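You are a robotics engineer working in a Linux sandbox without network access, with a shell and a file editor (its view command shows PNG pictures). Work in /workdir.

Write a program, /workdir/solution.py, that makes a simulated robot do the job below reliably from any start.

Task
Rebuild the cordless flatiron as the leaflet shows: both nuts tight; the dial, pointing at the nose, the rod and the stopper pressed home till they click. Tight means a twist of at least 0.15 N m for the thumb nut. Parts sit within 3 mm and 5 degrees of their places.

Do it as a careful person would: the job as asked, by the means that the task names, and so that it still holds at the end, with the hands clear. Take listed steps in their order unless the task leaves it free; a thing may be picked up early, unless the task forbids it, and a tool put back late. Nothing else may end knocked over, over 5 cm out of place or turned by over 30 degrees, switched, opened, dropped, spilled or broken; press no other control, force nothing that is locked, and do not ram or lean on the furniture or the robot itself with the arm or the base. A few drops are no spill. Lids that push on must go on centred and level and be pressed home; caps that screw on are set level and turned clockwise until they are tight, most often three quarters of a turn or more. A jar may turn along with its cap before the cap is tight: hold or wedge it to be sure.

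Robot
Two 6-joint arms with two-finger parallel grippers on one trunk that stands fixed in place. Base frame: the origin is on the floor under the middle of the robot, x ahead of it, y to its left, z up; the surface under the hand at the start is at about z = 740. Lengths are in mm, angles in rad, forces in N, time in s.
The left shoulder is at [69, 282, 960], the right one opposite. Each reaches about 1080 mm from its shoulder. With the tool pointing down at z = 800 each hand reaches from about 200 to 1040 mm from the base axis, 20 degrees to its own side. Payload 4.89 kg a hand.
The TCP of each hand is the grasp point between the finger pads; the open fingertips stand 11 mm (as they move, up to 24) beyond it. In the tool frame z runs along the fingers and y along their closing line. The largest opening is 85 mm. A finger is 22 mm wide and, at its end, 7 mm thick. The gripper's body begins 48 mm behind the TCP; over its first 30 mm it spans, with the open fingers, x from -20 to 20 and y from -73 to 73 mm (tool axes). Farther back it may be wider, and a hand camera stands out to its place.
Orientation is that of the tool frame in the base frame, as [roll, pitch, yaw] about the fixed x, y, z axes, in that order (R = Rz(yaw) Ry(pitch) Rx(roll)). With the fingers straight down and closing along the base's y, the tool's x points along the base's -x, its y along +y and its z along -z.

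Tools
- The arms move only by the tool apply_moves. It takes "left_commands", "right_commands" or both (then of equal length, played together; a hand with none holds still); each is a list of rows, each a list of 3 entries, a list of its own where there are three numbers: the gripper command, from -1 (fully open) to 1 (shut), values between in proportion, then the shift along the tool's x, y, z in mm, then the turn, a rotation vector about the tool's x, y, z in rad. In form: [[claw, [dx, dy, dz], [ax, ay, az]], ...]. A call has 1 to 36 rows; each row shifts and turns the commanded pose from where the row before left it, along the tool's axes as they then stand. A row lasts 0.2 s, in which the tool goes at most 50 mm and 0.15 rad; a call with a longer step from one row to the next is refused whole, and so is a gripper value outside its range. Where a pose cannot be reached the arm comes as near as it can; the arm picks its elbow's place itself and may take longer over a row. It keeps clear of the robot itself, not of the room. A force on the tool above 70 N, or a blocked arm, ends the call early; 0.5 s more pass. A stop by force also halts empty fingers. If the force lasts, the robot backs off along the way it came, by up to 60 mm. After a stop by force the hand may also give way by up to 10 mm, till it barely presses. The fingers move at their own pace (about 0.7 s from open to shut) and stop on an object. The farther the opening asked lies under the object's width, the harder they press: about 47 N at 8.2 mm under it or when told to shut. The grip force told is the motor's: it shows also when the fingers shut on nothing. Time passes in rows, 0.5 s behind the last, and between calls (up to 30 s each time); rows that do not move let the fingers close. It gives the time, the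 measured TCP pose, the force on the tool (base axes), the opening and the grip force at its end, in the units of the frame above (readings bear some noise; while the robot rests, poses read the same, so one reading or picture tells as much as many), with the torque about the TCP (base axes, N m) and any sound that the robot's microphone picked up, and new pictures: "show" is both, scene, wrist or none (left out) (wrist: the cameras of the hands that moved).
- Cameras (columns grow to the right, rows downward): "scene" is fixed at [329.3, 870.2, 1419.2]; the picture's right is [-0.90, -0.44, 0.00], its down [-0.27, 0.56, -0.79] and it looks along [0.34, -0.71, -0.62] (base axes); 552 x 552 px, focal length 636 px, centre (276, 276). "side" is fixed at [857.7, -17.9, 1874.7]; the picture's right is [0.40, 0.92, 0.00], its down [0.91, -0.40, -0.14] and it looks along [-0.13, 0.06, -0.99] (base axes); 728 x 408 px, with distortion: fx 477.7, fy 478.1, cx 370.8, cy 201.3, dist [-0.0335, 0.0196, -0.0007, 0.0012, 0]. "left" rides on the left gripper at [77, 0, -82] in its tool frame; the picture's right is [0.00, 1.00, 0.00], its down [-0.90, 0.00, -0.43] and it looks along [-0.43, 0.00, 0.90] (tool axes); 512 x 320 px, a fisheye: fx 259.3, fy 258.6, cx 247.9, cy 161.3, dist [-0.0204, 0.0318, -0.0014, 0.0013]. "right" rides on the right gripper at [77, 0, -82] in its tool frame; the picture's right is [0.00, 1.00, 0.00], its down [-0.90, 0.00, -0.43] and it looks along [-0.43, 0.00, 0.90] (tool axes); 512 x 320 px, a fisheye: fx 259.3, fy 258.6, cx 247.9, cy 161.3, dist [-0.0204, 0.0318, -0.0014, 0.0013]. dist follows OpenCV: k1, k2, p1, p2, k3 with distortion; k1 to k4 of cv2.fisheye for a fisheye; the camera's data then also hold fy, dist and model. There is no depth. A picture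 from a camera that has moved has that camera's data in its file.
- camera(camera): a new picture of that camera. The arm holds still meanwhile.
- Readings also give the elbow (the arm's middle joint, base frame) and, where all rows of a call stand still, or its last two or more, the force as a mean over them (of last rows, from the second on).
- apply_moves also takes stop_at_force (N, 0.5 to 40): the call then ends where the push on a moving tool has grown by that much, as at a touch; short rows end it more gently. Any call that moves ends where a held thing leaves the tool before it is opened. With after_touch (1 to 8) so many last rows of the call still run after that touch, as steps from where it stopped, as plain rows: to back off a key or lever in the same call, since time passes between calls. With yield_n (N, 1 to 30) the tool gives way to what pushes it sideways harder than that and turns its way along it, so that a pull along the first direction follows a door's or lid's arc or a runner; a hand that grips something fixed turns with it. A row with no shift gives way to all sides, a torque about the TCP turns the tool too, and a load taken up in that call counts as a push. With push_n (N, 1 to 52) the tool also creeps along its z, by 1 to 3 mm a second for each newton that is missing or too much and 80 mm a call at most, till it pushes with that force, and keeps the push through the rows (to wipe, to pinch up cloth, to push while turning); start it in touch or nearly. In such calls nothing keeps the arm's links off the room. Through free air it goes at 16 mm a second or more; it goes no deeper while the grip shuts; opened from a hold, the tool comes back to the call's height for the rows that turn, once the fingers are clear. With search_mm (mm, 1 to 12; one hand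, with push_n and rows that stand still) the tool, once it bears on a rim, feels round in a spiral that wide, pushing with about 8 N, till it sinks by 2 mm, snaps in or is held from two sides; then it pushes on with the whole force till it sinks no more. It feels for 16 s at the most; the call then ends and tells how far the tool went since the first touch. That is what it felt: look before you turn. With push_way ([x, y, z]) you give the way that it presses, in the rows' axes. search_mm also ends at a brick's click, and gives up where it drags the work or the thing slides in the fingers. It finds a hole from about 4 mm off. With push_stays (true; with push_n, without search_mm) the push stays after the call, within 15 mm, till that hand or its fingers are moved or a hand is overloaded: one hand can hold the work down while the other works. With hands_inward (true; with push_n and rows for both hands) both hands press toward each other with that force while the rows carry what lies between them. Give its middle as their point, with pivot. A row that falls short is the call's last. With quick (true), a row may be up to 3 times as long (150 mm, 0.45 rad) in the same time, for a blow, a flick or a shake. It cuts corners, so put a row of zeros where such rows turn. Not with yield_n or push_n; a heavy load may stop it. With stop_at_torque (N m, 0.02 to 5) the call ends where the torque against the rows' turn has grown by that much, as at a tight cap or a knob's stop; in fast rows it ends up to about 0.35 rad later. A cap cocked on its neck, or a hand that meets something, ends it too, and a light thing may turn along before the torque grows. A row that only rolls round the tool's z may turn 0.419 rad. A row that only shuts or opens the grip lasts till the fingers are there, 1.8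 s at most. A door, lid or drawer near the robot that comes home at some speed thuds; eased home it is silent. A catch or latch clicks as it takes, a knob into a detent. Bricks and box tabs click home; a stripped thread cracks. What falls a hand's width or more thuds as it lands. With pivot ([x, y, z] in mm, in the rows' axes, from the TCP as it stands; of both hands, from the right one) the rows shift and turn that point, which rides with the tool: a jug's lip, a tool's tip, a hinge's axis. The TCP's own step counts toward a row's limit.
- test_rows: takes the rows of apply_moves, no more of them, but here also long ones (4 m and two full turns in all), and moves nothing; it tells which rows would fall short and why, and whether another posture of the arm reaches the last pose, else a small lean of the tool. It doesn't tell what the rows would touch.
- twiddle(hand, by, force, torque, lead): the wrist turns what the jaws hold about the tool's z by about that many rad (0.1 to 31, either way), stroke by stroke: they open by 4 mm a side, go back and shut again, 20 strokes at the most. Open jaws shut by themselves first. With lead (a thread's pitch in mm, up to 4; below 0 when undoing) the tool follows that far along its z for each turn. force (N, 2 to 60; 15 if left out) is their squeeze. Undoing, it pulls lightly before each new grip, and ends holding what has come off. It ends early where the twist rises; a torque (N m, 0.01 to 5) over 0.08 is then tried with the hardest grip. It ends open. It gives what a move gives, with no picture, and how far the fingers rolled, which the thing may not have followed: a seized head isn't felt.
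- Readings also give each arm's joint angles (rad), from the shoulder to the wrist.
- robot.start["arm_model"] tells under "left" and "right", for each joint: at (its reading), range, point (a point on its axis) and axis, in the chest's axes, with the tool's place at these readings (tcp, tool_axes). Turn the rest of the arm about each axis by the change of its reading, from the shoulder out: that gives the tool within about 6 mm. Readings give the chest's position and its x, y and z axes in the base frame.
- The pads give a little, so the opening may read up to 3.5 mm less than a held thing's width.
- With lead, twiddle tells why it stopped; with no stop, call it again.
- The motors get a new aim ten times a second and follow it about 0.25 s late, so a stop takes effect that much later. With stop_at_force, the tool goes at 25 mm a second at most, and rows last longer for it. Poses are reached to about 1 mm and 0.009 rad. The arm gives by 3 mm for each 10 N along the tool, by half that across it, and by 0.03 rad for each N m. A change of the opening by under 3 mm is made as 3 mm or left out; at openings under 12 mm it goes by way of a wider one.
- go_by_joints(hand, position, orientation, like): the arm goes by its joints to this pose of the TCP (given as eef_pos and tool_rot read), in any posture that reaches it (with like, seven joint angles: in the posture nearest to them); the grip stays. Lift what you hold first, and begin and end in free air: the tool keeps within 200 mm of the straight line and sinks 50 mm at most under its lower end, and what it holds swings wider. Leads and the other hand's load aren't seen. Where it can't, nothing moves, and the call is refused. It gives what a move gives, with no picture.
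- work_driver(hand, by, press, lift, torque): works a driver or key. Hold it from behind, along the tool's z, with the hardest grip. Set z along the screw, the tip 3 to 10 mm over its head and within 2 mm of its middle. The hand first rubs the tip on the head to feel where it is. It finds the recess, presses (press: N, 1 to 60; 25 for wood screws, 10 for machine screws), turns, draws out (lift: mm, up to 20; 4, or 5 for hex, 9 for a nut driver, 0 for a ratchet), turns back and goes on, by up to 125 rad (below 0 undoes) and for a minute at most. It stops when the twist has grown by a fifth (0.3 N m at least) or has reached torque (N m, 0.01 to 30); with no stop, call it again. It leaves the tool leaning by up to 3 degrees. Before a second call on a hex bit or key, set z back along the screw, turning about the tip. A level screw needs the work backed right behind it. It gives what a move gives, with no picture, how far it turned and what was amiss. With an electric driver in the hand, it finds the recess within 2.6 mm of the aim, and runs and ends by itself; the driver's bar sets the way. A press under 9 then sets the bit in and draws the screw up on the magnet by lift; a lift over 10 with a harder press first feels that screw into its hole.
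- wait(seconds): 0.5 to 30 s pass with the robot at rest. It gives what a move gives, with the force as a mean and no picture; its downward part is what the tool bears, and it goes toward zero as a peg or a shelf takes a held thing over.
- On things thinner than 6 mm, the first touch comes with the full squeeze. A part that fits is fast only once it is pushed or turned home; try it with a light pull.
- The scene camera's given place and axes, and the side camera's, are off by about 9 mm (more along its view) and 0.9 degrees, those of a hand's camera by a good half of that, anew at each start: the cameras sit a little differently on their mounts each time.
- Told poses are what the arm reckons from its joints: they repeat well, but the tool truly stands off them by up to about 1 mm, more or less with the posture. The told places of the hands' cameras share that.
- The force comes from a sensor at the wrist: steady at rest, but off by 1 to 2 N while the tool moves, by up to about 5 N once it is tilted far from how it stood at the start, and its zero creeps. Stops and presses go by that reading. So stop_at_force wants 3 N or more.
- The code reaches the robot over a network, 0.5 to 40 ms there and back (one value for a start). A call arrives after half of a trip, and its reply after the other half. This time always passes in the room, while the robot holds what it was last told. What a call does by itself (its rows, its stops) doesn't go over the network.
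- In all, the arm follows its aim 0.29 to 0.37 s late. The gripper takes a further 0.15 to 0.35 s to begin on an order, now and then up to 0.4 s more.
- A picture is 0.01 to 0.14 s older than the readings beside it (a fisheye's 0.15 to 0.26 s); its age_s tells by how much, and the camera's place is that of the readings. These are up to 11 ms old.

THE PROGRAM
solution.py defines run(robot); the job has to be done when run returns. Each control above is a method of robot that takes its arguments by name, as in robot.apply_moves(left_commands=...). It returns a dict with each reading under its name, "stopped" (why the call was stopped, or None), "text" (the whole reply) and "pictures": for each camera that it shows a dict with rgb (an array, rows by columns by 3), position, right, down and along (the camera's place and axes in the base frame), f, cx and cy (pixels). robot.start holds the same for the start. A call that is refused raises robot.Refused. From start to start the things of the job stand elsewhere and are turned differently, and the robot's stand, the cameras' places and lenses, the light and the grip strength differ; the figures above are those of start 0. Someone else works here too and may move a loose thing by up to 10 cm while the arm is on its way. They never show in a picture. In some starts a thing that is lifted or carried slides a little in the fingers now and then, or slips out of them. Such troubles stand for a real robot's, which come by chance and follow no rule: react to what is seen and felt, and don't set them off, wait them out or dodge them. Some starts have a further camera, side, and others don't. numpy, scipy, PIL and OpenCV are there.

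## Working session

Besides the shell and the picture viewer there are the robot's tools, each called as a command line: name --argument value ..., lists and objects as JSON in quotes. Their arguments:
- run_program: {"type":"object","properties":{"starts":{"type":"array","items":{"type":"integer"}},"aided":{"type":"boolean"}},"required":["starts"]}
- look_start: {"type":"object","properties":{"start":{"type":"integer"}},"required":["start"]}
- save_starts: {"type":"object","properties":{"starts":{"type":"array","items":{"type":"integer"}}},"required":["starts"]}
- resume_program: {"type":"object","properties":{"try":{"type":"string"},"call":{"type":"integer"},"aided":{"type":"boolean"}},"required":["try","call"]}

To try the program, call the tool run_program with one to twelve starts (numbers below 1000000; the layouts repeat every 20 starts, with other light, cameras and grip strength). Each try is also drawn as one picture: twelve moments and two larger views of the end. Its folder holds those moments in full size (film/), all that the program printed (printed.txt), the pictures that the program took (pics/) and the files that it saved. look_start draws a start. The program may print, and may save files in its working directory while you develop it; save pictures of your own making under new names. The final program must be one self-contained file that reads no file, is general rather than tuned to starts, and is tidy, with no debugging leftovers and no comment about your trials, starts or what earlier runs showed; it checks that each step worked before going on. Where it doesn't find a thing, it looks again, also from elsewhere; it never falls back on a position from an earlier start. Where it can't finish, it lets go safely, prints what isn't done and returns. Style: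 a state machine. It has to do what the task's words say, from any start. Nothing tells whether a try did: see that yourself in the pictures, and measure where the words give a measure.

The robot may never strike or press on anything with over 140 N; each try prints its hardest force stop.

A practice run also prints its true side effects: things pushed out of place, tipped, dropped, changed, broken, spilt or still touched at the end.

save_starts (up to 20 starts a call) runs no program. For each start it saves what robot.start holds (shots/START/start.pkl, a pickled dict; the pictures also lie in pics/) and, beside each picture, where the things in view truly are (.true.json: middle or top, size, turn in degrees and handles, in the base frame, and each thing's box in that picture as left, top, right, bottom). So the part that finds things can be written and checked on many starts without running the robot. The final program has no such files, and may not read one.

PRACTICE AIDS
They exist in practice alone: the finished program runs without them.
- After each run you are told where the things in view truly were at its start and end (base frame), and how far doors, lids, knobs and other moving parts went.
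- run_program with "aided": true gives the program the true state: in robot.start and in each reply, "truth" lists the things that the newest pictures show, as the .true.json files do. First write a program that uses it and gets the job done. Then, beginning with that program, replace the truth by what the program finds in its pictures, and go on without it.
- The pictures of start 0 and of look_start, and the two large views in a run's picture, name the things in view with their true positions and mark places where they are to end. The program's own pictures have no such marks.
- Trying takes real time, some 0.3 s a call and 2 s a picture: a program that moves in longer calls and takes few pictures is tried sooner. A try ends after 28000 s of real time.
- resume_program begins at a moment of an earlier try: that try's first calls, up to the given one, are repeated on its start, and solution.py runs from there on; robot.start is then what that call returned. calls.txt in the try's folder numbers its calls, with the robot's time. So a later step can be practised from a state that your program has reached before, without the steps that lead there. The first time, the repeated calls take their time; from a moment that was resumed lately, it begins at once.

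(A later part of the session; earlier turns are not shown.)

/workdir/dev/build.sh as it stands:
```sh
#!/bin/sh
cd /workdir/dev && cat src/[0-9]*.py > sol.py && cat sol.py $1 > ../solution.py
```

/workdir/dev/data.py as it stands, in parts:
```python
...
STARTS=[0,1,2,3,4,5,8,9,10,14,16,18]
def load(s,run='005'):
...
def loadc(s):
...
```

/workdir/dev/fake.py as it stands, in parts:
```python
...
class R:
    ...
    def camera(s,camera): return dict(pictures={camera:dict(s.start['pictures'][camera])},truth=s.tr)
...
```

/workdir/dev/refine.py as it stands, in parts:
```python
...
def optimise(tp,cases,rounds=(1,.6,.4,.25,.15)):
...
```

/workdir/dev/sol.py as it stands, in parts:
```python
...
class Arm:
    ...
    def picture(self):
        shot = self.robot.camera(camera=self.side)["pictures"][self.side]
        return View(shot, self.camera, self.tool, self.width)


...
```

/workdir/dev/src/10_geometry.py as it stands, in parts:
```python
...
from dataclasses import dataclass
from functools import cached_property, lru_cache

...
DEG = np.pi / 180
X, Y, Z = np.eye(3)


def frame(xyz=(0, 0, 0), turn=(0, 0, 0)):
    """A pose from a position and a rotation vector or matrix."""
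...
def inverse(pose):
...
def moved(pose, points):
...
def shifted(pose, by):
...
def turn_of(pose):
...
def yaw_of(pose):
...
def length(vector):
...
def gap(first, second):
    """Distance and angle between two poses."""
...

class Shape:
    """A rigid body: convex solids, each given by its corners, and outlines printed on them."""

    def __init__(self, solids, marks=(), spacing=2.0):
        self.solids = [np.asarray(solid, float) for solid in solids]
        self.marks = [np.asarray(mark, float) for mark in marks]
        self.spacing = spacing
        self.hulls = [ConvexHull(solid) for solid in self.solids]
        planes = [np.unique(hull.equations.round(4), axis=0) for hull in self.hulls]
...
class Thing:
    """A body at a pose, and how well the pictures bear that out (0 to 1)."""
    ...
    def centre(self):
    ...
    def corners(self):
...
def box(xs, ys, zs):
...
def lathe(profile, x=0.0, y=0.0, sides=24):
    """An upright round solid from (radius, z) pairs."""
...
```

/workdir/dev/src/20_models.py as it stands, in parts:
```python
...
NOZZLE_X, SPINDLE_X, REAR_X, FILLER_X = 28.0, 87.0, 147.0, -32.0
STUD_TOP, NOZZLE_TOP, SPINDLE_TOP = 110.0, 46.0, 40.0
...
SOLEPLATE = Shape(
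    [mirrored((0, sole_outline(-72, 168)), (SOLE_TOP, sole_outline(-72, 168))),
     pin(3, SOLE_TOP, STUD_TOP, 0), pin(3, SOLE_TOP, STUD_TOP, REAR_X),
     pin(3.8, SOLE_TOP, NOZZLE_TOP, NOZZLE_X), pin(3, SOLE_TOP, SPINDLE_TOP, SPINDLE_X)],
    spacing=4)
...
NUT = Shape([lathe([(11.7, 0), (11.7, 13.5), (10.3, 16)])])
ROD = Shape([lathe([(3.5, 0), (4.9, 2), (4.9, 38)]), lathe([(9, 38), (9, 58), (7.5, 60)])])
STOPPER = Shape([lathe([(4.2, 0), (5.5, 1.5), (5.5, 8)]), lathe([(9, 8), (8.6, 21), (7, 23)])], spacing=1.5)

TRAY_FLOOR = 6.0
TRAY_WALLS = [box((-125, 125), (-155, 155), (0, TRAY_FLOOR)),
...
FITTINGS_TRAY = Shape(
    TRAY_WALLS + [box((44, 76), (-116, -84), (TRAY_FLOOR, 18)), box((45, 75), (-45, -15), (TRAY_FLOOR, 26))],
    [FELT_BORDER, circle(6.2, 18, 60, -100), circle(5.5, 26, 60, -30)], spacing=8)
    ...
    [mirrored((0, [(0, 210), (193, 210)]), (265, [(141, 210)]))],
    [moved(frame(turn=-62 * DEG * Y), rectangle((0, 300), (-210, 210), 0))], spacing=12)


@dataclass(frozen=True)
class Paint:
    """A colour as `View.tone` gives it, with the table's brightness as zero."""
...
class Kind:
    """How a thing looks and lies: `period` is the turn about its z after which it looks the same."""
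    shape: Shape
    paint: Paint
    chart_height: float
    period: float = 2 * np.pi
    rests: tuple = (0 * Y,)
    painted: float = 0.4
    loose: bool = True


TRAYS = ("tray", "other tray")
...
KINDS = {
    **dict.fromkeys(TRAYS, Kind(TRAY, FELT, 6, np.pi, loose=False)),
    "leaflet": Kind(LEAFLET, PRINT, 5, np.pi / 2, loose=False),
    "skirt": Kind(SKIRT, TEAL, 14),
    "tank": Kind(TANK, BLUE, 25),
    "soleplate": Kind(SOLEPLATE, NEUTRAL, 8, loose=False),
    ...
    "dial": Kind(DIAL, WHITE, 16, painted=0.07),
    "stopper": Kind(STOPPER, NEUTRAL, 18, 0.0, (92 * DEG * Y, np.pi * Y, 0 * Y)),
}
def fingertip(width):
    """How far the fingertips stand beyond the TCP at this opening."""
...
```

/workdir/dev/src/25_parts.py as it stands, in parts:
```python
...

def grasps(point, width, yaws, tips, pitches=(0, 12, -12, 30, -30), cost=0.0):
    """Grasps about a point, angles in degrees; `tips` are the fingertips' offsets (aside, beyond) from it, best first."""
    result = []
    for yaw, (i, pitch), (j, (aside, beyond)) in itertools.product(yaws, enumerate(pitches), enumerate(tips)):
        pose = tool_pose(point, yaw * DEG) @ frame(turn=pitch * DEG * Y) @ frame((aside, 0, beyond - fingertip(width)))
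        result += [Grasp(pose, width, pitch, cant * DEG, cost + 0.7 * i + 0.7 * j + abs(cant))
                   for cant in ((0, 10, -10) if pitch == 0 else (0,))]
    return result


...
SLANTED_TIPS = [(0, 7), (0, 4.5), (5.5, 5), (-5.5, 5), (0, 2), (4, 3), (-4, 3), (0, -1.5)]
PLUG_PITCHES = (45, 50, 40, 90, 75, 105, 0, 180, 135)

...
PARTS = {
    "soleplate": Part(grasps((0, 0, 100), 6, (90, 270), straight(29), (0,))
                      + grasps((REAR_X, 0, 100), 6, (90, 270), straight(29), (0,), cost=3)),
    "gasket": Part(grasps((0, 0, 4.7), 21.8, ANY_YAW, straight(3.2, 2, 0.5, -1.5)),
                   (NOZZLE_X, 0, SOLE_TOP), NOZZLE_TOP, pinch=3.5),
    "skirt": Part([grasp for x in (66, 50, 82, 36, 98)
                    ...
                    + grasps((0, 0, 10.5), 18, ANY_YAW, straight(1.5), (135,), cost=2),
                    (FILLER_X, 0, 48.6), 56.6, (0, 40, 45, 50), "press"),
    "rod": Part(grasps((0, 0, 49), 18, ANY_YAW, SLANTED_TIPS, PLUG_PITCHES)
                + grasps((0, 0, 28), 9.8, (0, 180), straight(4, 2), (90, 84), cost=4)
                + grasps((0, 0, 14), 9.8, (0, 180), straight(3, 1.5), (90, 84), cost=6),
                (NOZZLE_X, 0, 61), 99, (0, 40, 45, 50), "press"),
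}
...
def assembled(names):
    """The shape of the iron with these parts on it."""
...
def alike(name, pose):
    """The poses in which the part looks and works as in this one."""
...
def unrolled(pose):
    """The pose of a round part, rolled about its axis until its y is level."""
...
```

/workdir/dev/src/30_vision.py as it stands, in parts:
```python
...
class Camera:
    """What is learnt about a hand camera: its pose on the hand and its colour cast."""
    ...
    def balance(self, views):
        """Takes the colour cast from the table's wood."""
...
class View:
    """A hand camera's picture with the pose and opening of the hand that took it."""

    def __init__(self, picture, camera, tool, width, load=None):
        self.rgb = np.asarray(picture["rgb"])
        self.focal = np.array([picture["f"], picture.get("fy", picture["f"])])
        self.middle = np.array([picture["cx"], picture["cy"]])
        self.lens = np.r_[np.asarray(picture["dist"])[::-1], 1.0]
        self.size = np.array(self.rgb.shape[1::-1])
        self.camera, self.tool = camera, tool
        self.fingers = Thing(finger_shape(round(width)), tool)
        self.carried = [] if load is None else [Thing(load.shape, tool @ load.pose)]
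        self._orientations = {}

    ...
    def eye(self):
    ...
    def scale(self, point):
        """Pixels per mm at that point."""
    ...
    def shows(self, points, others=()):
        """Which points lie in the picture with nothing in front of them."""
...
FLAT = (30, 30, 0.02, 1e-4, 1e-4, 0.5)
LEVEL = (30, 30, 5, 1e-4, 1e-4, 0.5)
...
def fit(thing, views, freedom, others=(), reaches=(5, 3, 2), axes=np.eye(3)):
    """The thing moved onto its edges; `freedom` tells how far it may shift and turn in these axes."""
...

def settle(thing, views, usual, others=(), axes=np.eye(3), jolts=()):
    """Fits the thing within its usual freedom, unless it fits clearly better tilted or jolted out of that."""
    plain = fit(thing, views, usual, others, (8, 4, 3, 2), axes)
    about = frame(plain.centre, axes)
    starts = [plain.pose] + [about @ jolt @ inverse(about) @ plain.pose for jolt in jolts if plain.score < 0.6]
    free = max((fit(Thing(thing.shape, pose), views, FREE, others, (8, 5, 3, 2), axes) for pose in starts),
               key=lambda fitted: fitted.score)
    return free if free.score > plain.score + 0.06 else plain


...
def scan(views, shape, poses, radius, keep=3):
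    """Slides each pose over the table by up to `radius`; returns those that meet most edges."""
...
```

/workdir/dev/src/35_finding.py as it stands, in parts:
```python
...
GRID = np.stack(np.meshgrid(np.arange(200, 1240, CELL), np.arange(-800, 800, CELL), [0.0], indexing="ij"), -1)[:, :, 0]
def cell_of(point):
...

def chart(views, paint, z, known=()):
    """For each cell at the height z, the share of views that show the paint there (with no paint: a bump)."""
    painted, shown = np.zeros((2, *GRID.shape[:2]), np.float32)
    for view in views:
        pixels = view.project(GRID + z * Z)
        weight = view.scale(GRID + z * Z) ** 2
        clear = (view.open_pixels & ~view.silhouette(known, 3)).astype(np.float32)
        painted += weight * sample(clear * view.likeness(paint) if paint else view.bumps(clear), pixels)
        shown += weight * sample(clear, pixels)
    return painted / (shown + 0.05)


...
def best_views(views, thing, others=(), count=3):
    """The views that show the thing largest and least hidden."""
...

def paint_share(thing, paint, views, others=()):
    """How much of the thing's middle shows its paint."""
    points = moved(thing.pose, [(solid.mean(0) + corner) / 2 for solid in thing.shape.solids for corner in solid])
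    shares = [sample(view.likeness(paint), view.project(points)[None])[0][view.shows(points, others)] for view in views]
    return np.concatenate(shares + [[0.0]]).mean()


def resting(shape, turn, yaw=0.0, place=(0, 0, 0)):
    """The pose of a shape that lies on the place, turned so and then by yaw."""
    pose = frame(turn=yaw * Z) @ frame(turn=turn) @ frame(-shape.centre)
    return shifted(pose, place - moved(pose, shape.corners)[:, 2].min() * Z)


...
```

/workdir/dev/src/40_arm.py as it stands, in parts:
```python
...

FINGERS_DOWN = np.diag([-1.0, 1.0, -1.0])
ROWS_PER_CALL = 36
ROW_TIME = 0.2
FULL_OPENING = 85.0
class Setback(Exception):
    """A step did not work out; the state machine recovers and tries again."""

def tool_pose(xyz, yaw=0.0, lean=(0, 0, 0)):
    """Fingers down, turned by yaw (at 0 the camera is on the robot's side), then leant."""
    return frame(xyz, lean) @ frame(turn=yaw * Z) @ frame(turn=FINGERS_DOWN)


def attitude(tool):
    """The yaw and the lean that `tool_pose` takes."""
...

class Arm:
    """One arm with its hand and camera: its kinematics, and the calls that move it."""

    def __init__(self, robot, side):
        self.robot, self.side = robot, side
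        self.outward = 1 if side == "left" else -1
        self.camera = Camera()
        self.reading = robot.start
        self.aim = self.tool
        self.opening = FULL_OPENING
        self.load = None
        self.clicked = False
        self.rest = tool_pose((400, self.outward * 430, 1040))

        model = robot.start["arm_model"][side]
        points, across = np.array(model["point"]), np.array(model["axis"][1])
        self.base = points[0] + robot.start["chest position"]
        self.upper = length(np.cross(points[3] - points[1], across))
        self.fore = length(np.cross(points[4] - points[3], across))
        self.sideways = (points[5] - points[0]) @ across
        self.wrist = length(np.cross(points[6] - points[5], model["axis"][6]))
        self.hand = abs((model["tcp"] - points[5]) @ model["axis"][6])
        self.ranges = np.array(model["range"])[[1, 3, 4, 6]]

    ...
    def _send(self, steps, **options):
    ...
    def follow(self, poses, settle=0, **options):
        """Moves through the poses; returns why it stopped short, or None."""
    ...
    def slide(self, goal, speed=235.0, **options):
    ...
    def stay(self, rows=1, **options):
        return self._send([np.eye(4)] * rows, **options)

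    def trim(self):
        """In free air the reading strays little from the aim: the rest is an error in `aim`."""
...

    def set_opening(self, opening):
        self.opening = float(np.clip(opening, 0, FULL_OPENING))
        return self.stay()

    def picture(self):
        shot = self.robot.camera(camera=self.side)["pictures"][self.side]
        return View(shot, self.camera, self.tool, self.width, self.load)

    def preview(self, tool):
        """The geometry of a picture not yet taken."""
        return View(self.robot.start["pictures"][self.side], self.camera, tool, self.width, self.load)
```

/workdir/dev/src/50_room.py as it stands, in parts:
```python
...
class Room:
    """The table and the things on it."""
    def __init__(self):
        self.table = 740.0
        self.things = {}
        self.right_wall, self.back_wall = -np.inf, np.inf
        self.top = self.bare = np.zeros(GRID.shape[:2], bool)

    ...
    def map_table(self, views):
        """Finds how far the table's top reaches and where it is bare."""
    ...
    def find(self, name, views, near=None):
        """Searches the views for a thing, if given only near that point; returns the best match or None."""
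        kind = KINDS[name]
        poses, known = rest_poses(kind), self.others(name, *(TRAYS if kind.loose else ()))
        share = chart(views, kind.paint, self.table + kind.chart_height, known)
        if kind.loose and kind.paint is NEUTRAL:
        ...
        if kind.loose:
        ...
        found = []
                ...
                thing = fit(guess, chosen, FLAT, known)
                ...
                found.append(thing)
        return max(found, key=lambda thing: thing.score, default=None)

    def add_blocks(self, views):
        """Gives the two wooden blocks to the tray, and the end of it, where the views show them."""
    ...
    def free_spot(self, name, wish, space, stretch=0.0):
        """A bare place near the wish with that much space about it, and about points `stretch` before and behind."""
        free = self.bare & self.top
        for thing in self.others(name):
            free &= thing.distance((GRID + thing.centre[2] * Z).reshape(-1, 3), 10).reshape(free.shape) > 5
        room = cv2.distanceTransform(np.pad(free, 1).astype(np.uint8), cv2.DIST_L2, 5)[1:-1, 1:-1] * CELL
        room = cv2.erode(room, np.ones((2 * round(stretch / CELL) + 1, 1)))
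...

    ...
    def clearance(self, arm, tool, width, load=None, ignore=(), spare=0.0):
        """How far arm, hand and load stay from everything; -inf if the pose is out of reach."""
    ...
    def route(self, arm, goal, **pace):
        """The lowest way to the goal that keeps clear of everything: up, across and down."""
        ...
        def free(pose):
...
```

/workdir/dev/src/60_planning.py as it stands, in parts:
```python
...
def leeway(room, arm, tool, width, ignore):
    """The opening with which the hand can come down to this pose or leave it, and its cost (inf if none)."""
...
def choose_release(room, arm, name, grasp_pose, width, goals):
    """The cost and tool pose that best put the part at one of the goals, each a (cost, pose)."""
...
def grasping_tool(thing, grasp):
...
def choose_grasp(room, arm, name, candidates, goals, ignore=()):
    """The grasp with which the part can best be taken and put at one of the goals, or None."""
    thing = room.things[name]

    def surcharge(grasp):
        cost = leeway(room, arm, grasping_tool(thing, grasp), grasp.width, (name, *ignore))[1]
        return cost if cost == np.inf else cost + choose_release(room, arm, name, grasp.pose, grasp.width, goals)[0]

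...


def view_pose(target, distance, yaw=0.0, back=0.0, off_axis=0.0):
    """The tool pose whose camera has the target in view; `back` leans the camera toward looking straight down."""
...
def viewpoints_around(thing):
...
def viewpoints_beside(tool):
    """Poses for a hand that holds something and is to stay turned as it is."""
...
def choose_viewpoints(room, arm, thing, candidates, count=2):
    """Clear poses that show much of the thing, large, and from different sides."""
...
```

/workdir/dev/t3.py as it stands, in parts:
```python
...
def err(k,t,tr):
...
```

```bash
cd /workdir/dev; python - <<'EOF'
p='src/30_vision.py'; s=open(p).read()
s=s.replace("width, load=None):","width, carried=()):").replace("        self.carried = [] if load is None else [Thing(load.shape, tool @ load.pose)]\n","        self.carried = carried\n")
open(p,'w').write(s)
p='src/40_arm.py'; s=open(p).read()
s=s.replace("self.tool, self.width, self.load)","self.tool, self.width)")
s=s.replace('''        return View(self.robot.start["pictures"][self.side], self.camera, tool, self.width, self.load)
''','''        carried = [] if self.load is None else [Thing(self.load.shape, tool @ self.load.pose)]
        return View(self.robot.start["pictures"][self.side], self.camera, tool, self.width, carried)
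''')
s=s.replace('''    def set_opening(''','''    def home_in(self, goal):
        """Takes out, sideways, what the joints' friction leaves of the way to a goal just reached."""
        for _ in range(3):
            error = (goal - self.tool)[:3, 3] * (1, 1, 0)
            if length(error) < 0.35:
                break
            self.follow([shifted(self.aim, 0.7 * error)])

    def lower(self, height, speed, force):
        """Goes straight down until the TCP is at that height; tells whether it met something first."""
        return bool(self.slide(shifted(self.aim, (height - self.aim[2, 3]) * Z), speed, stop_at_force=force))

    def rise(self, by, speed=100.0):
        return self.slide(shifted(self.aim, by * Z), speed)

    def twiddle(self, **options):
        self.reading = self.robot.twiddle(hand=self.side, **options)
        self.aim, self.opening = self.tool, self.width
        return self.reading["text"]

    def set_opening(''')
s=s.replace('''        return self._send([np.eye(4)] * rows, **options)
''','''        stopped = self._send([np.eye(4)] * rows, **options)
        if stopped or options:
            self.aim = self.tool
        return stopped
''')
s=s.replace("        self.camera = Camera()\n","        self.camera = Camera()\n        self.calibrated = False\n")
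open(p,'w').write(s)
p='src/25_parts.py'; s=open(p).read()
s=s.replace("PLUG_PITCHES = (45, 50, 40, 90, 75, 105, 0, 180, 135)","PLUG_PITCHES = (0, 45, 50, 40, 90, 180, 75, 105, 135)\nPLUG_MOUNTS = (0, -40, -45, -50)").replace("(0, 40, 45, 50)","PLUG_MOUNTS")
s=s.replace("pitches=(0, 12, -12, 30, -30)","pitches=(0, 12, 30)")
s=s.replace("    for yaw, (i, pitch), (j, (aside, beyond)) in itertools.product(yaws, enumerate(pitches), enumerate(tips)):","    pitches = sorted({(i, sign * pitch) for i, pitch in enumerate(pitches) for sign in (1, -1)})\n    for yaw, (i, pitch), (j, (aside, beyond)) in itertools.product(yaws, pitches, enumerate(tips)):")
open(p,'w').write(s)
p='src/20_models.py'; s=open(p).read()
s=s.replace("    loose: bool = True\n","    loose: bool = True\n    least: float = 0.35\n").replace("np.pi * Y, 0 * Y))","np.pi * Y, 0 * Y), least=0.18)").replace("np.pi, loose=False","np.pi, loose=False, least=0.2")
open(p,'w').write(s)
p='src/10_geometry.py'; s=open(p).read()
s=s.replace("from functools","from enum import Enum, auto\nfrom functools")
open(p,'w').write(s)
p='src/35_finding.py'; s=open(p).read()
a=s.index("def paint_share"); b=s.index("def resting"); s=s[:a]+s[b:]
open(p,'w').write(s)
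p='src/50_room.py'; s=open(p).read()
s=s.replace('''"""Searches the views for a thing, if given only near that point; returns the best match or None."""''','''"""Searches the views for a thing, if given only near that point; forgets it where they do not show it."""''')
s=s.replace('''        return max(found, key=lambda thing: thing.score, default=None)
''','''        self.things.pop(name, None)
        if any(thing.score > kind.least for thing in found):
            self.things[name] = max(found, key=lambda thing: thing.score)
            self.last_seen[name] = self.things[name].centre
        return name in self.things

    def refresh(self, views, *spared):
        """Looks again for the parts that should be in these views but are not where they were."""
        for name, thing in list(self.things.items()):
            others = self.others(name, *TRAYS)
            shown = [view for view in views if view.scale(thing.centre) > 1 and view.shows(thing.corners, others).all()]
            if KINDS[name].loose and name not in spared and shown:
                if fit(thing, shown, FLAT, others).score < max(KINDS[name].least, 0.6 * thing.score):
                    self.find(name, views, thing.centre)
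''')
s=s.replace("        self.things = {}\n","        self.things, self.last_seen = {}, {}\n")
s=s.replace('''        free = self.bare & self.top
        for thing in self.others(name):
            free &= thing.distance((GRID + thing.centre[2] * Z).reshape(-1, 3), 10).reshape(free.shape) > 5
''','''        free = self.bare & self.top & ~np.any([cells_near(thing, 5) for thing in self.others(name)], axis=0)
''')
open(p,'w').write(s)
p='src/35_finding.py'; s=open(p).read()
s=s.replace('''def chart(''','''def cells_near(thing, margin):
    cells = GRID + (thing.corners[:, 2].min() + 4) * Z
    return thing.distance(cells.reshape(-1, 3), margin).reshape(GRID.shape[:2]) < margin


def chart(''',1)
open(p,'w').write(s)
EOF
cat > src/70_job.py <<'EOF'
# --------------------------------------------------------------------------
# The job
# --------------------------------------------------------------------------

SURVEY_PLACES = ((560, 330), (750, 330), (750, 110), (560, 110))
CALIBRATION_VIEWS = ((0, -15, 260), (80, -10, 250), (80, 25, 220), (0, 25, 200), (-80, 25, 220), (-80, -10, 250))
WORK_PLACE = (600, 0)
STAGING_PLACE = (520, 240)
TILTS = [frame(turn=25 * DEG * axis) for axis in (X, -X, Y, -Y)]
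SLIDES = [frame(shift, pitch * DEG * Y) for shift in (0 * Z, 6 * Z, 6 * X, -6 * X) for pitch in (0, 12, -12)]
NUT_TORQUE = 0.25
THREAD_PITCH = 1.0
TRIES_PER_PART = 8


class State(Enum):
    SURVEY = auto()
    CALIBRATE = auto()
    FIND = auto()
    GRIP = auto()
    SET_DOWN = auto()
    MOUNT = auto()
    PRESS = auto()
    SCREW = auto()
    CHECK = auto()
    RECOVER = auto()
    FINISH = auto()
    DONE = auto()


class Job:
    """The state machine: each state has a method of its name, which returns the next state."""

    def __init__(self, robot):
        self.robot, self.room = robot, Room()
        self.arms = {side: Arm(robot, side) for side in ("left", "right")}
        self.arm = self.arms["right"]
        self.to_do, self.built = list(PARTS), ()
        self.overview, self.close_ups = [], []
        self.grasp, self.goals = None, []
        self.setbacks, self.trouble = 0, ""

    def run(self):
        state = State.SURVEY
        while state is not State.DONE:
            try:
                state = getattr(self, state.name.lower())()
            except (Setback, self.robot.Refused) as trouble:
                self.setbacks, self.trouble = self.setbacks + 1, str(trouble)
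                state = State.RECOVER if self.setbacks < TRIES_PER_PART else State.FINISH

    @property
    def name(self):
        return self.to_do[0]

    @property
    def part(self):
        return PARTS[self.name]

    @property
    def iron(self):
        return self.room.things["soleplate"]

    @property
    def seat(self):
        return self.iron.pose @ frame(self.part.seat)

    # ---- moving and looking

    def go(self, goal, arm=None):
        arm = arm or self.arm
        stopped = arm.follow(self.room.route(arm, goal), settle=2)
        if stopped:
            raise Setback(f"the {arm.side} arm stopped on its way: {stopped}")
        arm.trim()

    def use(self, arm):
        """Makes this the working arm, with the other one out of its way."""
        for other in self.arms.values():
            if other is not arm and gap(other.tool, other.rest)[0] > 10:
                self.go(other.rest, other)
        self.arm = arm

    def arm_for(self, point):
        return self.arms["left" if point[1] > 150 else "right"]

    def look(self, tool):
        """A picture from this pose; it also tells anew how a carried part sits in the fingers."""
        self.go(tool)
        view = self.arm.picture()
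        if self.arm.load:
            self.check_load(view)
        return view

    def look_at(self, thing, candidates=None):
        if not self.arm.load:
            self.arm.opening = FULL_OPENING
        return [self.look(tool) for tool in
                choose_viewpoints(self.room, self.arm, thing, candidates or viewpoints_around(thing))]

    def check_load(self, view):
        arm, shape = self.arm, self.arm.load.shape
        usual = (3, 0.5, 3, 0.01, 0.05, 0.02) if shape.radius > 35 else (3, 0.5, 0.03, 1e-4, 1e-4, 0.1)
        held = settle(Thing(shape, view.tool @ arm.load.pose), [view], usual, (), view.tool[:3, :3], SLIDES)
        view.carried = [held]
        if held.score < 0.3:
            raise Setback(f"the {self.name} does not show between the fingers as it should")
        arm.load = Thing(shape, inverse(view.tool) @ held.pose, held.score)

    def locate_iron(self, views):
        iron = fit(self.iron, views, LEVEL, self.room.others("soleplate", *TRAYS), (8, 4, 3, 2))
        if iron.score < 0.4:
            raise Setback("the iron is not where it was")
        self.room.things["soleplate"] = iron

    def let_go(self):
        """Opens the fingers as far as there is room and lifts them clear."""
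        arm = self.arm
        if arm.load:
            self.room.last_seen[self.name] = moved(arm.tool @ arm.load.pose, arm.load.shape.centre)
        arm.load = None
        arm.set_opening(leeway(self.room, arm, shifted(arm.aim, 2 * Z), self.grasp.width, (self.name,))[0])
        arm.rise(45)

    # ---- states

    def survey(self):
        """Looks over the table from high up and finds the large things."""
        self.overview = []
        for arm in self.arms.values():
            self.use(arm)
            places = [tool_pose((x - 30 * self.setbacks, arm.outward * y, 1060)) for x, y in SURVEY_PLACES]
            views = [self.look(tool) for tool in [arm.rest] + places]
            arm.camera.balance(views)
            self.overview += views
        self.room.map_table(self.overview)
        for name in KINDS:
            if name not in ("dial", "stopper") and not self.room.find(name, self.overview) and not KINDS[name].loose:
                raise Setback(f"the {name} is nowhere to be seen")
        self.room.add_blocks(self.overview)
        self.room.bare |= cells_near(self.iron, 45)
        return State.FIND

    def calibrate(self):
        """Views the working arm's tray from several sides, to learn its camera and to see the small parts."""
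        arm, room = self.arm, self.room
        target = max(room.trays, key=lambda tray: arm.outward * tray.centre[1]).centre
        views = [view for view in self.overview if view.camera is arm.camera]
        for yaw, back, distance in CALIBRATION_VIEWS:
            poses = (view_pose(target - nearer * X, distance, yaw * DEG, back * DEG) for nearer in range(20, 320, 30))
            clear = (pose for pose in poses if room.clearance(arm, pose, FULL_OPENING, spare=1) > 25)
            views += [self.look(pose) for pose in itertools.islice(clear, 1)]
        things = room.others("leaflet", "rod", "stopper", *TRAYS)
        calibrate(arm.camera, views, things, [room.things["leaflet"]])
        for name, thing in room.things.items():
            chosen = best_views(views, thing, count=4)
            if thing not in things and chosen and arm.outward * thing.centre[1] > -100:
                room.things[name] = fit(scan(chosen, thing.shape, [thing.pose], 16)[0], chosen, FLAT)
        for name in self.to_do:
            if name not in room.things:
                room.find(name, views)
        arm.calibrated = True
        return State.FIND

    def search(self):
        """Looks for the part where it was last seen, then all over the table."""
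        room = self.room
        places = [room.last_seen[self.name]] if self.name in room.last_seen else []
        places += [tray.centre for tray in room.trays]
        places += [place for place in box((480, 680, 880), (-450, -200, 50, 300, 550), [room.table])
                   if room.top[cell_of(place)]]
        for place in places:
            self.use(self.arm_for(place))
            if room.find(self.name, self.look_at(Thing(SEARCH_PATCH, frame(place)))):
                return
        raise Setback(f"the {self.name} is nowhere to be seen")

    def find(self):
        """Takes a close look at the next part and measures how it lies."""
        room, name = self.room, self.name
        if name not in room.things:
            self.search()
        self.use(self.arm_for(room.things[name].centre))
        if not self.arm.calibrated:
            return State.CALIBRATE
        self.close_ups = self.look_at(room.things[name])
        room.refresh(self.close_ups, name)
        if not room.find(name, self.close_ups, room.things[name].centre):
            raise Setback(f"the {name} is not where it was")
        thing = settle(room.things[name], self.close_ups, FLAT, room.others(name), jolts=TILTS)
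        if not KINDS[name].period:
            thing.pose = unrolled(thing.pose)
        room.things[name] = thing
        return State.GRIP

    def staging_goals(self):
        """Lists of poses in which to lay the part down for a better grasp, the most useful first."""
        kind = KINDS[self.name]
        if self.name == "soleplate":
            spot = self.room.free_spot(self.name, WORK_PLACE, 125, 70)
        else:
            spot = self.room.free_spot(self.name, STAGING_PLACE * np.array([1, self.arm.outward]),
                                       kind.shape.radius + 70)
        tiers = [(kind.rests[0], (0, 15, -15, 30, -30))] + [(rest, range(-180, 180, 15)) for rest in kind.rests]
        for rest, yaws in tiers:
            yield [(abs(yaw) / 15 + above, pose) for yaw in yaws for above in (0, 3)
                   for pose in alike(self.name, resting(kind.shape, rest, yaw * DEG, spot + above * Z))]

    def plan(self):
        """Picks a grasp that serves to mount the part or, failing that, to lay it down better."""
        plans = [(State.SET_DOWN, self.part.grasps, goals) for goals in self.staging_goals()]
        if self.built and self.room.things[self.name].score > 0.45:
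            plans.insert(0, (State.MOUNT, [grasp for grasp in self.part.grasps if grasp.pitch in self.part.mount_pitches],
                             [(0, pose) for pose in alike(self.name, self.seat)]))
        for ignore in ((), self.to_do):
            for state, candidates, self.goals in plans:
                self.grasp = choose_grasp(self.room, self.arm, self.name, candidates, self.goals, ignore)
                if self.grasp:
                    return state
        raise Setback(f"the fingers cannot get at the {self.name}")

    def grip(self):
        """Picks the part up, having made sure at the last moment that it is still there."""
        arm, room, name = self.arm, self.room, self.name
        next_state, thing = self.plan(), room.things[name]
        tool = grasping_tool(thing, self.grasp)
        above = shifted(tool, (thing.corners[:, 2].max() - tool[2, 3] + 45) * Z)
        view = self.look(above)
        room.refresh([view], name)
        again = fit(thing, [view], FLAT, room.others(name))
        if gap(again.pose, thing.pose)[0] > 4 or again.score < 0.55 * thing.score:
            raise Setback(f"the {name} has moved")
        thing = fit(thing, self.close_ups + [view], FLAT, room.others(name), (3, 2))
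        tool = grasping_tool(thing, self.grasp)
        arm.set_opening(leeway(room, arm, tool, self.grasp.width, (name,))[0])
        above = shifted(tool, (above[2, 3] - tool[2, 3] - 8) * Z)
        arm.slide(above)
        arm.home_in(above)
        if arm.lower(tool[2, 3], 25, 7) and arm.tool[2, 3] > tool[2, 3] + 1.5:
            raise Setback(f"the fingers met something on their way to the {name}")
        arm.set_opening(self.grasp.width - self.part.pinch)
        if abs(arm.width + 1 - self.grasp.width) > 5:
            raise Setback(f"the fingers did not close on the {name}")
        pose = self.grasp.pose if self.grasp.cant else inverse(thing.pose) @ arm.tool
        arm.load = Thing(room.things.pop(name).shape, inverse(pose))
        if arm.rise(25, 50):
            raise Setback(f"the {name} did not come up")
        return next_state

    def release_pose(self, goals):
        tool = choose_release(self.room, self.arm, self.name, inverse(self.arm.load.pose), self.grasp.width,
                              [(cost, shifted(goal, 2 * Z)) for cost, goal in goals])[1]
        if tool is None:
            raise Setback(f"the {self.name} sits too badly in the fingers")
        return shifted(tool, -2 * Z)

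    def set_down(self):
        """Lays the part on a free place of the table."""
        arm, tool = self.arm, self.release_pose(self.goals)
        self.go(shifted(tool, 15 * Z))
        arm.lower(tool[2, 3], 12, 10)
        self.room.things[self.name] = Thing(arm.load.shape, arm.tool @ arm.load.pose)
        self.let_go()
        return State.FIND if self.built else State.CHECK

    def mount(self):
        """Measures the iron and the part in the fingers, then lowers the one onto the other."""
        arm, part = self.arm, self.part
        tool = self.release_pose([(0, pose) for pose in alike(self.name, self.seat)])
        turn = inverse(self.seat) @ tool @ arm.load.pose
        travel = part.entry - part.seat[2]
        views = self.look_at(self.iron, viewpoints_beside(shifted(tool, (STUD_TOP + 25 - part.seat[2]) * Z)))
        for clear in (14, 5):
            self.locate_iron(views)
            tool = self.seat @ turn @ inverse(arm.load.pose)
            above = shifted(tool, (travel + clear) * Z)
            if clear > 5:
                views.append(self.look(above))
        arm.slide(above, 30)
        arm.home_in(above)
        seated = tool[2, 3]
        for height, speed in ((travel - 7, 6), (5, 25), (-4, 6)):
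            if arm.tool[2, 3] > seated + height and arm.lower(seated + height, speed, 12):
                break
        short = arm.tool[2, 3] - seated
        if short > (travel - 1.5 if part.fastening else 1.5):
            arm.stay(5, push_n=12, search_mm=3)
            short = arm.tool[2, 3] - seated
        if part.fastening == "screw":
            return State.SCREW
        self.let_go()
        return State.PRESS if part.fastening else State.CHECK

    def press(self):
        """Presses the part home with the shut fingertips, no harder than it takes to make it click."""
        arm, top = self.arm, moved(self.seat, KINDS[self.name].shape.high[2] * Z)
        travel = self.part.entry - self.part.seat[2]
        self.room.things[self.name] = Thing(KINDS[self.name].shape, shifted(self.seat, travel * Z))
        tool = tool_pose(top + fingertip(0) * Z, yaw_of(self.iron.pose))
        arm.opening = 0
        self.go(shifted(tool, (travel + 6) * Z))
        del self.room.things[self.name]
        arm.clicked = False
        arm.lower(tool[2, 3] - 3, 12, 5)
        for force in (20, 35, 50):
            if not arm.clicked:
                arm.stay(8, push_n=force)
        arm.rise(45)
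        return State.CHECK

    def screw(self):
        """Turns the nut clockwise until it is tight."""
        arm = self.arm
        for _ in range(3):
            text = arm.twiddle(by=25, force=15, torque=NUT_TORQUE, lead=THREAD_PITCH)
            if "twist" in text:
                break
        self.let_go()
        return State.CHECK

    def check(self):
        """Looks whether the part sits in its place."""
        name = self.name
        if self.built:
            placed = Thing(KINDS[name].shape, self.seat)
            self.room.things[name] = placed
            views = self.look_at(placed)
            del self.room.things[name]
            self.close_ups = views
        else:
            views = self.look_at(self.iron)
            if not self.room.find(name, views, self.iron.centre):
                raise Setback("the soleplate is not where it was put")
        self.built += (self.to_do.pop(0),)
        self.iron.shape = assembled(self.built)
        self.locate_iron(views)
        self.setbacks = 0
        return State.FIND if self.to_do else State.FINISH

    def recover(self):
        return State.FINISH

    def finish(self):
        """Takes the hands clear and tells what, if anything, is left undone."""
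        if self.to_do:
            print(f"Not done: {', '.join(self.to_do)} ({self.trouble}).")
        return State.DONE


def run(robot):
    Job(robot).run()
EOF
python - <<'EOF'
p='/workdir/dev/src/20_models.py'; s=open(p).read()
s=s.replace('''@dataclass(frozen=True)
class Paint''','''SEARCH_PATCH = Shape([lathe([(radius, 0), (radius, 1)]) for radius in (40, 110)], spacing=30)


@dataclass(frozen=True)
class Paint''').replace("spacing=12)\n\n\nSEARCH","spacing=12)\n\nSEARCH")
open(p,'w').write(s)
EOF
cat > dbg.py <<'EOF'


# ---- development logging
import pickle,time as _t,traceback,re
np.set_printoptions(precision=1,suppress=True,linewidth=200)
_L=[]; _P=[]; _TR={}
TN={'soleplate':'soleplate','skirt':'iron skirt','tank':'water tank','heel block':'heel block','handle':'iron handle','dial':'thermostat dial','gasket':'steam gasket','front nut':'thumb nut','rear nut':'thumb nut','rod':'anti-scale rod','stopper':'filler stopper'}
def log(*a):
    with open('log.txt','a') as f: print(*[round(float(x),2) if isinstance(x,(float,np.floating)) else x for x in a],file=f)
def ps(T): return f"{T[:3,3]} r{turn_of(T)/DEG}"
class Spy:
    def __init__(s,r): s.r=r; s.start=r.start; s.Refused=r.Refused; s.n=0; s.t=0; s.job=None; s.state=''
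    def __getattr__(s,name):
        def call(**k):
            s.n+=1; r=getattr(s.r,name)(**k); s.t=r.get('time',s.t)
            if r.get('truth'): _TR['last']=r['truth']
            if name=='camera':
                a=s.job.arms[k['camera']]; p=dict(r['pictures'][a.side]); p.update(rgb=cv2.imencode('.png',p['rgb'])[1],n=s.n,state=s.state,name=(s.job.to_do or [''])[0],cam=a.side,tool=a.tool,width=a.width,truth=r.get('truth'),mount=a.camera.mount,cast=a.camera.cast,load=None if a.load is None else a.load.pose,things={n:(t.pose,t.score,t.shape is FITTINGS_TRAY) for n,t in s.job.room.things.items()},built=s.job.built); _P.append(p)
            else:
                h=k.get('hand') or ('left' if 'left_commands' in k else 'right'); o={a:b for a,b in k.items() if 'commands' not in a and a!='hand'}
                extra=[l for l in r['text'].split('\n') if not re.match(r'(time|left_|right_|chest|\w+ joints allow|truth)',l)]
                rows=k.get(h+'_commands',[]); still=len(rows)==1 and not any(rows[0][1])
                if o or extra or still: log(f'    [{s.n}]',o or '','z',r[h+'_eef_pos'][2],'F',np.array(r[h+'_force']),'w',r[h+'_width'],'g',r[h+'_finger_force'],' | '.join(extra)[:330])
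            return r
        return call
def _truth(name,c):
    t=[t for t in _TR.get('last',[]) if t['name']==TN[name]]
    if not t: return ''
    t=min(t,key=lambda t:length(t['centre']-c)); return f"err {c-t['centre']} true yaw {t['yaw']} tilt {t['tilt']}"
def _wrap(name,after=None,state=False):
    f=getattr(Job,name)
    def g(self,*a,**k):
        if state: self.robot.state=name; log(f'[{self.robot.n}] t={self.robot.t:.0f} cpu={_t.process_time():.0f}',name.upper(),(self.to_do or [''])[0],self.arm.side[0])
        try: r=f(self,*a,**k)
        except (Setback,self.robot.Refused) as e:
            if state: log('  SETBACK',name,e)
            raise
        if after: after(self,r)
        return r
    setattr(Job,name,g)
def _found(j,r):
    if r is State.GRIP: t=j.room.things[j.name]; log('  found',t.centre,'yaw',yaw_of(t.pose)/DEG,'tilt',np.arccos(np.clip(t.pose[2,2],-1,1))/DEG,'score',t.score,_truth(j.name,t.centre))
for _s in State:
    if _s is not State.DONE: _wrap(_s.name.lower(),{'FIND':_found}.get(_s.name),True)
_wrap('plan',lambda j,r:log('  plan',r.name,'pitch',j.grasp.pitch,'cost',j.grasp.cost,'yaw',attitude(grasping_tool(j.room.things[j.name],j.grasp))[0]/DEG,'lee',leeway(j.room,j.arm,grasping_tool(j.room.things[j.name],j.grasp),j.grasp.width,(j.name,))[1]))
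_wrap('check_load',lambda j,r:log('  load',moved(j.arm.load.pose,j.arm.load.shape.centre)-moved(inverse(j.grasp.pose),j.arm.load.shape.centre),'r',turn_of(j.arm.load.pose@j.grasp.pose)/DEG,j.arm.load.score))
_wrap('locate_iron',lambda j,r:log('  iron',j.iron.pose[:3,3],yaw_of(j.iron.pose)/DEG,j.iron.score,_truth('soleplate',moved(j.iron.pose,SOLEPLATE.centre))))
def run(robot):
    spy=Spy(robot); job=spy.job=Job(spy)
    try: job.run()
    except Exception: log(traceback.format_exc()); print(traceback.format_exc()[-300:])
    pickle.dump(_P,open('views.pkl','wb'))
EOF
sh build.sh dbg.py; cat > t9.py <<'EOF'
from t3 import *
class R: Refused=KeyError
for s in map(int,sys.argv[1:]):
    r=R(); r.start=pickle.load(open(f'../shots/{s}/start.pkl','rb')); j=Job(r); room=j.room
    V,tr=loadc(s); S=[v for v in V if v.tag=='survey']; room.map_table(S)
    for k in KINDS:
        if k=='gasket': room.add_blocks(S); S=[v for v in V if v.tag in('survey','calib')]
        room.find(k,S)
    room.bare|=cells_near(j.iron,45); out=[]
    while j.to_do:
        n=j.name; t0=time.time(); j.arm=j.arm_for(room.things[n].centre)
        W=[v for v in V if v.tag.startswith('close') and length((room.things[n].centre-tr[v.tag[7:]]['centre'])[:2])<12]
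        if W and n!='soleplate':
            room.find(n,W,room.things[n].centre); room.things[n]=settle(room.things[n],W,FLAT,room.others(n),jolts=TILTS)
        t=room.things[n]
        if not KINDS[n].period: t.pose=unrolled(t.pose)
        st=j.plan(); tool=grasping_tool(t,j.grasp); lee=leeway(room,j.arm,tool,j.grasp.width,(n,))[1]; e=err(n,t,tr)
        if n=='soleplate':
            j.iron.pose=choose_release(room,j.arm,n,j.grasp.pose,6,j.goals)[1]@inverse(j.grasp.pose); out.append(f'iron {j.iron.centre[:2]} {yaw_of(j.iron.pose):.1f}')
        else:
            del room.things[n]
            if st.name!='MOUNT' or lee>1 or j.grasp.cost>1 or e[0]>1.5 or abs(e[1])>3 or time.time()-t0>4: out.append(f'{n[:6]} {st.name[0]} p{j.grasp.pitch} c{j.grasp.cost:.1f} l{lee} s{t.score:.2f} e{e[0]:.1f}/{e[1]:.0f} {time.time()-t0:.0f}s')
        j.built+=(j.to_do.pop(0),); j.iron.shape=assembled(j.built)
    print(s,' | '.join(out),flush=True)
EOF
export OMP_NUM_THREADS=1 OPENBLAS_NUM_THREADS=1; (timeout 500 python t9.py 0 1 2 3 4 5 & timeout 500 python t9.py 8 10 14 16 18; wait)
```

```text
Traceback (most recent call last):
  File "/workdir/dev/t9.py", line 1, in <module>
    from t3 import *
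  File "/workdir/dev/t3.py", line 1, in <module>
    from data import *
  File "/workdir/dev/data.py", line 1, in <module>
    from viz import *
  File "/workdir/dev/viz.py", line 1, in <module>
    from sol import *
  File "/workdir/dev/sol.py", line 425, in <module>
    "soleplate": Part(grasps((0, 0, 100), 6, (90, 270), straight(29), (0,))
                      ~~~~~~^^^^^^^^^^^^^^^^^^^^^^^^^^^^^^^^^^^^^^^^^^^^^^^
  File "/workdir/dev/sol.py", line 398, in grasps
    pose = tool_pose(point, yaw * DEG) @ frame(turn=pitch * DEG * Y) @ frame((aside, 0, beyond - fingertip(width)))
           ^^^^^^^^^
NameError: name 'tool_pose' is not defined
Traceback (most recent call last):
  File "/workdir/dev/t9.py", line 1, in <module>
    from t3 import *
  File "/workdir/dev/t3.py", line 1, in <module>
    from data import *
  File "/workdir/dev/data.py", line 1, in <module>
    from viz import *
  File "/workdir/dev/viz.py", line 1, in <module>
    from sol import *
  File "/workdir/dev/sol.py", line 425, in <module>
    "soleplate": Part(grasps((0, 0, 100), 6, (90, 270), straight(29), (0,))
                      ~~~~~~^^^^^^^^^^^^^^^^^^^^^^^^^^^^^^^^^^^^^^^^^^^^^^^
  File "/workdir/dev/sol.py", line 398, in grasps
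    pose = tool_pose(point, yaw * DEG) @ frame(turn=pitch * DEG * Y) @ frame((aside, 0, beyond - fingertip(width)))
           ^^^^^^^^^
NameError: name 'tool_pose' is not defined
```

```bash
cd /workdir/dev; python - <<'EOF'
p='src/40_arm.py'; s=open(p).read()
a=s.index("def tool_pose"); b=s.index("class Arm"); blk=s[a:b]; s=s[:a]+s[b:]
s=s.replace("FINGERS_DOWN = np.diag([-1.0, 1.0, -1.0])\n","")
open(p,'w').write(s)
p='src/10_geometry.py'; s=open(p).read()
s=s.replace("class Shape:",blk+"class Shape:").replace("X, Y, Z = np.eye(3)\n","X, Y, Z = np.eye(3)\nFINGERS_DOWN = np.diag([-1.0, 1.0, -1.0])\n")
open(p,'w').write(s)
EOF
sh build.sh dbg.py; export OMP_NUM_THREADS=1 OPENBLAS_NUM_THREADS=1; (timeout 500 python t9.py 0 1 2 3 4 5 2>&1 | tail -8 & timeout 500 python t9.py 8 10 14 16 18 2>&1 | tail -8; wait)
```

```text
Traceback (most recent call last):
  File "/workdir/dev/t9.py", line 14, in <module>
    room.find(n,W,room.things[n].centre); room.things[n]=settle(room.things[n],W,FLAT,room.others(n),jolts=TILTS)
                                                                ~~~~~~~~~~~^^^
KeyError: 'dial'
0 iron [588.  56.] 0.0 | stoppe S p-135 c2.0 l0 s0.47 e1.0/-0 4s | rod S p-90 c6.0 l0 s0.76 e0.2/-0 1s
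1 iron [600.   0.] 0.0 | rear n M p0 c0.0 l0 s0.87 e0.7/10 0s | stoppe M p-45 c5.6 l9 s0.64 e1.3/8 1s | rod M p-45 c3.5 l0 s0.76 e0.1/0 1s
2 iron [588. -76.] 0.0 | gasket M p0 c2.1 l0 s0.87 e1.1/3 1s | dial M p0 c0.0 l0 s0.54 e1.6/-0 1s | stoppe S p-90 c5.6 l1 s0.48 e0.2/0 1s | rod S p-90 c4.0 l0 s0.74 e0.6/8 1s
3 iron [600.   0.] 0.0 | rear n S p-12 c2.1 l5 s0.68 e0.4/0 1s | stoppe S p-135 c2.0 l0 s0.57 e0.4/-0 2s | rod M p-45 c5.6 l2.5 s0.78 e1.0/7 1s
4 iron [600.   4.] 0.0 | front  M p0 c0.0 l0 s0.74 e0.7/7 0s | rear n M p0 c0.7 l0 s0.86 e0.3/9 0s | stoppe S p-135 c2.0 l0 s0.34 e0.6/-0 1s | rod M p-45 c3.5 l0 s0.78 e0.4/-0 1s
5 iron [600.  -8.] 0.0 | stoppe M p-45 c5.6 l0 s0.46 e60.5/-19 2s | rod S p-84 c5.4 l0 s0.76 e0.9/0 1s
```

```bash
cd /workdir/dev; cat > t10.py <<'EOF'
from refine import *
for s in STARTS:
    V,tr=loadc(s)
    for n,t in tr.items():
        if 'nut' in n or 'napk' in n: continue
        ch=[(v.tag,(v.tool[:3,3]-t['centre']).round(),np.array(q['centre'])-t['centre']) for v in V for q in v.truth if q['name']==n and length(np.array(q['centre'])-t['centre'])>2]
        if ch: print(s,n,*ch[0])
T={'anti-scale rod':"(lambda z:Shape([lathe([({3.5},{0}),({4.9},{2}),({4.9},z)]),lathe([({9},z),({9},{58}),({7.5},60)])]))({38})",
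'filler stopper':"(lambda z:Shape([lathe([({4.2},0),({5.5},{1.5}),({5.5},z)]),lathe([({9},z),({8.6},{21}),({7},23)])],spacing=1.5))({8})"}
for n,k in (('anti-scale rod','rod'),('filler stopper','stopper')):
    cases=[]
    for s in STARTS:
        V,tr=loadc(s); W=[v for v in V if v.tag.endswith(n)]; t=tr[n]; q=[q for q in W[-1].truth if q['name']==n]
        if not q or q[0]['centre']!=t['centre']: continue
        sh=KINDS[k].shape; P=[resting(sh,t['tilt']*DEG*Y,y,np.r_[t['centre'][:2],746]) for y in np.arange(0,6.28,.15)]
        W+=best_views([v for v in V if v.cam=='right' and v not in W],Thing(sh,P[0]),count=3)
        th=max([fit(g,W,FLAT) for g in scan(W,sh,P,3)],key=lambda t:t.score)
        if t['tilt']<100 or t['tilt']>170: cases.append([th,W,[],(30,30,.1,1e-4,1e-4,.5)])
    print(n,*optimise(T[n],cases),[round(float(c[0].score),2) for c in cases])
EOF
python t10.py
```

```text
9 filler stopper close1 nut1 [51. 49. 47.] [-1.  3.  0.]
anti-scale rod (lambda z:Shape([lathe([(3.2,0.4),(4.9,1.4),(4.9,z)]),lathe([(9,z),(9,57.4),(7.5,60)])]))(40) 0.7989782045366834 [0.78, 0.73, 0.76, 0.79, 0.87, 0.85, 0.84, 0.82, 0.7, 0.8, 0.87, 0.78]
filler stopper (lambda z:Shape([lathe([(5.2,0),(5.8,1),(6.2,z)]),lathe([(9,z),(9,20.6),(4.8,23)])],spacing=1.5))(8.4) 0.48107913135448366 [0.46, 0.63, 0.48, 0.58, 0.41, 0.6, 0.28, 0.52, 0.36, 0.48, 0.49]
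```

```bash
cd /workdir/dev; python - <<'EOF'
p='src/20_models.py'; s=open(p).read()
a=s.index("ROD = Shape"); b=s.index("TRAY_FLOOR =")
s=s[:a]+'''ROD = Shape([lathe([(3.4, 0), (4.9, 1.5), (4.9, 40)]), lathe([(9, 40), (9, 57.6), (7.4, 60)])])
STOPPER = Shape([lathe([(5, 0), (5.9, 1), (5.9, 8)]), lathe([(9, 8), (9, 20.8), (6.8, 23)])], spacing=1.5)

'''+s[b:]
open(p,'w').write(s)
p='src/25_parts.py'; s=open(p).read()
s=s.replace("(0, 0, 49), 18","(0, 0, 50), 18").replace("(NOZZLE_X, 0, 61)","(NOZZLE_X, 0, 59)").replace("17.7","18")
open(p,'w').write(s)
p='src/30_vision.py'; s=open(p).read()
s=s.replace("axes=np.eye(3), jolts=()):","axes=np.eye(3), jolts=(), gain=0.12):").replace("plain.score + 0.06","plain.score + gain")
open(p,'w').write(s)
p='src/70_job.py'; s=open(p).read()
s=s.replace('''        thing = settle(room.things[name], self.close_ups, FLAT, room.others(name), jolts=TILTS)
''','''        thing = room.things[name]
        propped = min(tray.distance(moved(thing.pose, thing.shape.skin)).min() for tray in room.trays) < -1.2
        thing = settle(thing, self.close_ups, FLAT, room.others(name), jolts=TILTS, gain=0.03 if propped else 0.15)
        self.lies_plainly = not propped and thing.score > 0.45
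''').replace("        self.grasp, self.goals = None, []\n","        self.grasp, self.goals, self.lies_plainly = None, [], False\n").replace("if self.built and self.room.things[self.name].score > 0.45:","if self.built and self.lies_plainly:")
open(p,'w').write(s)
EOF
sh build.sh dbg.py
```

```text
(no output)
```

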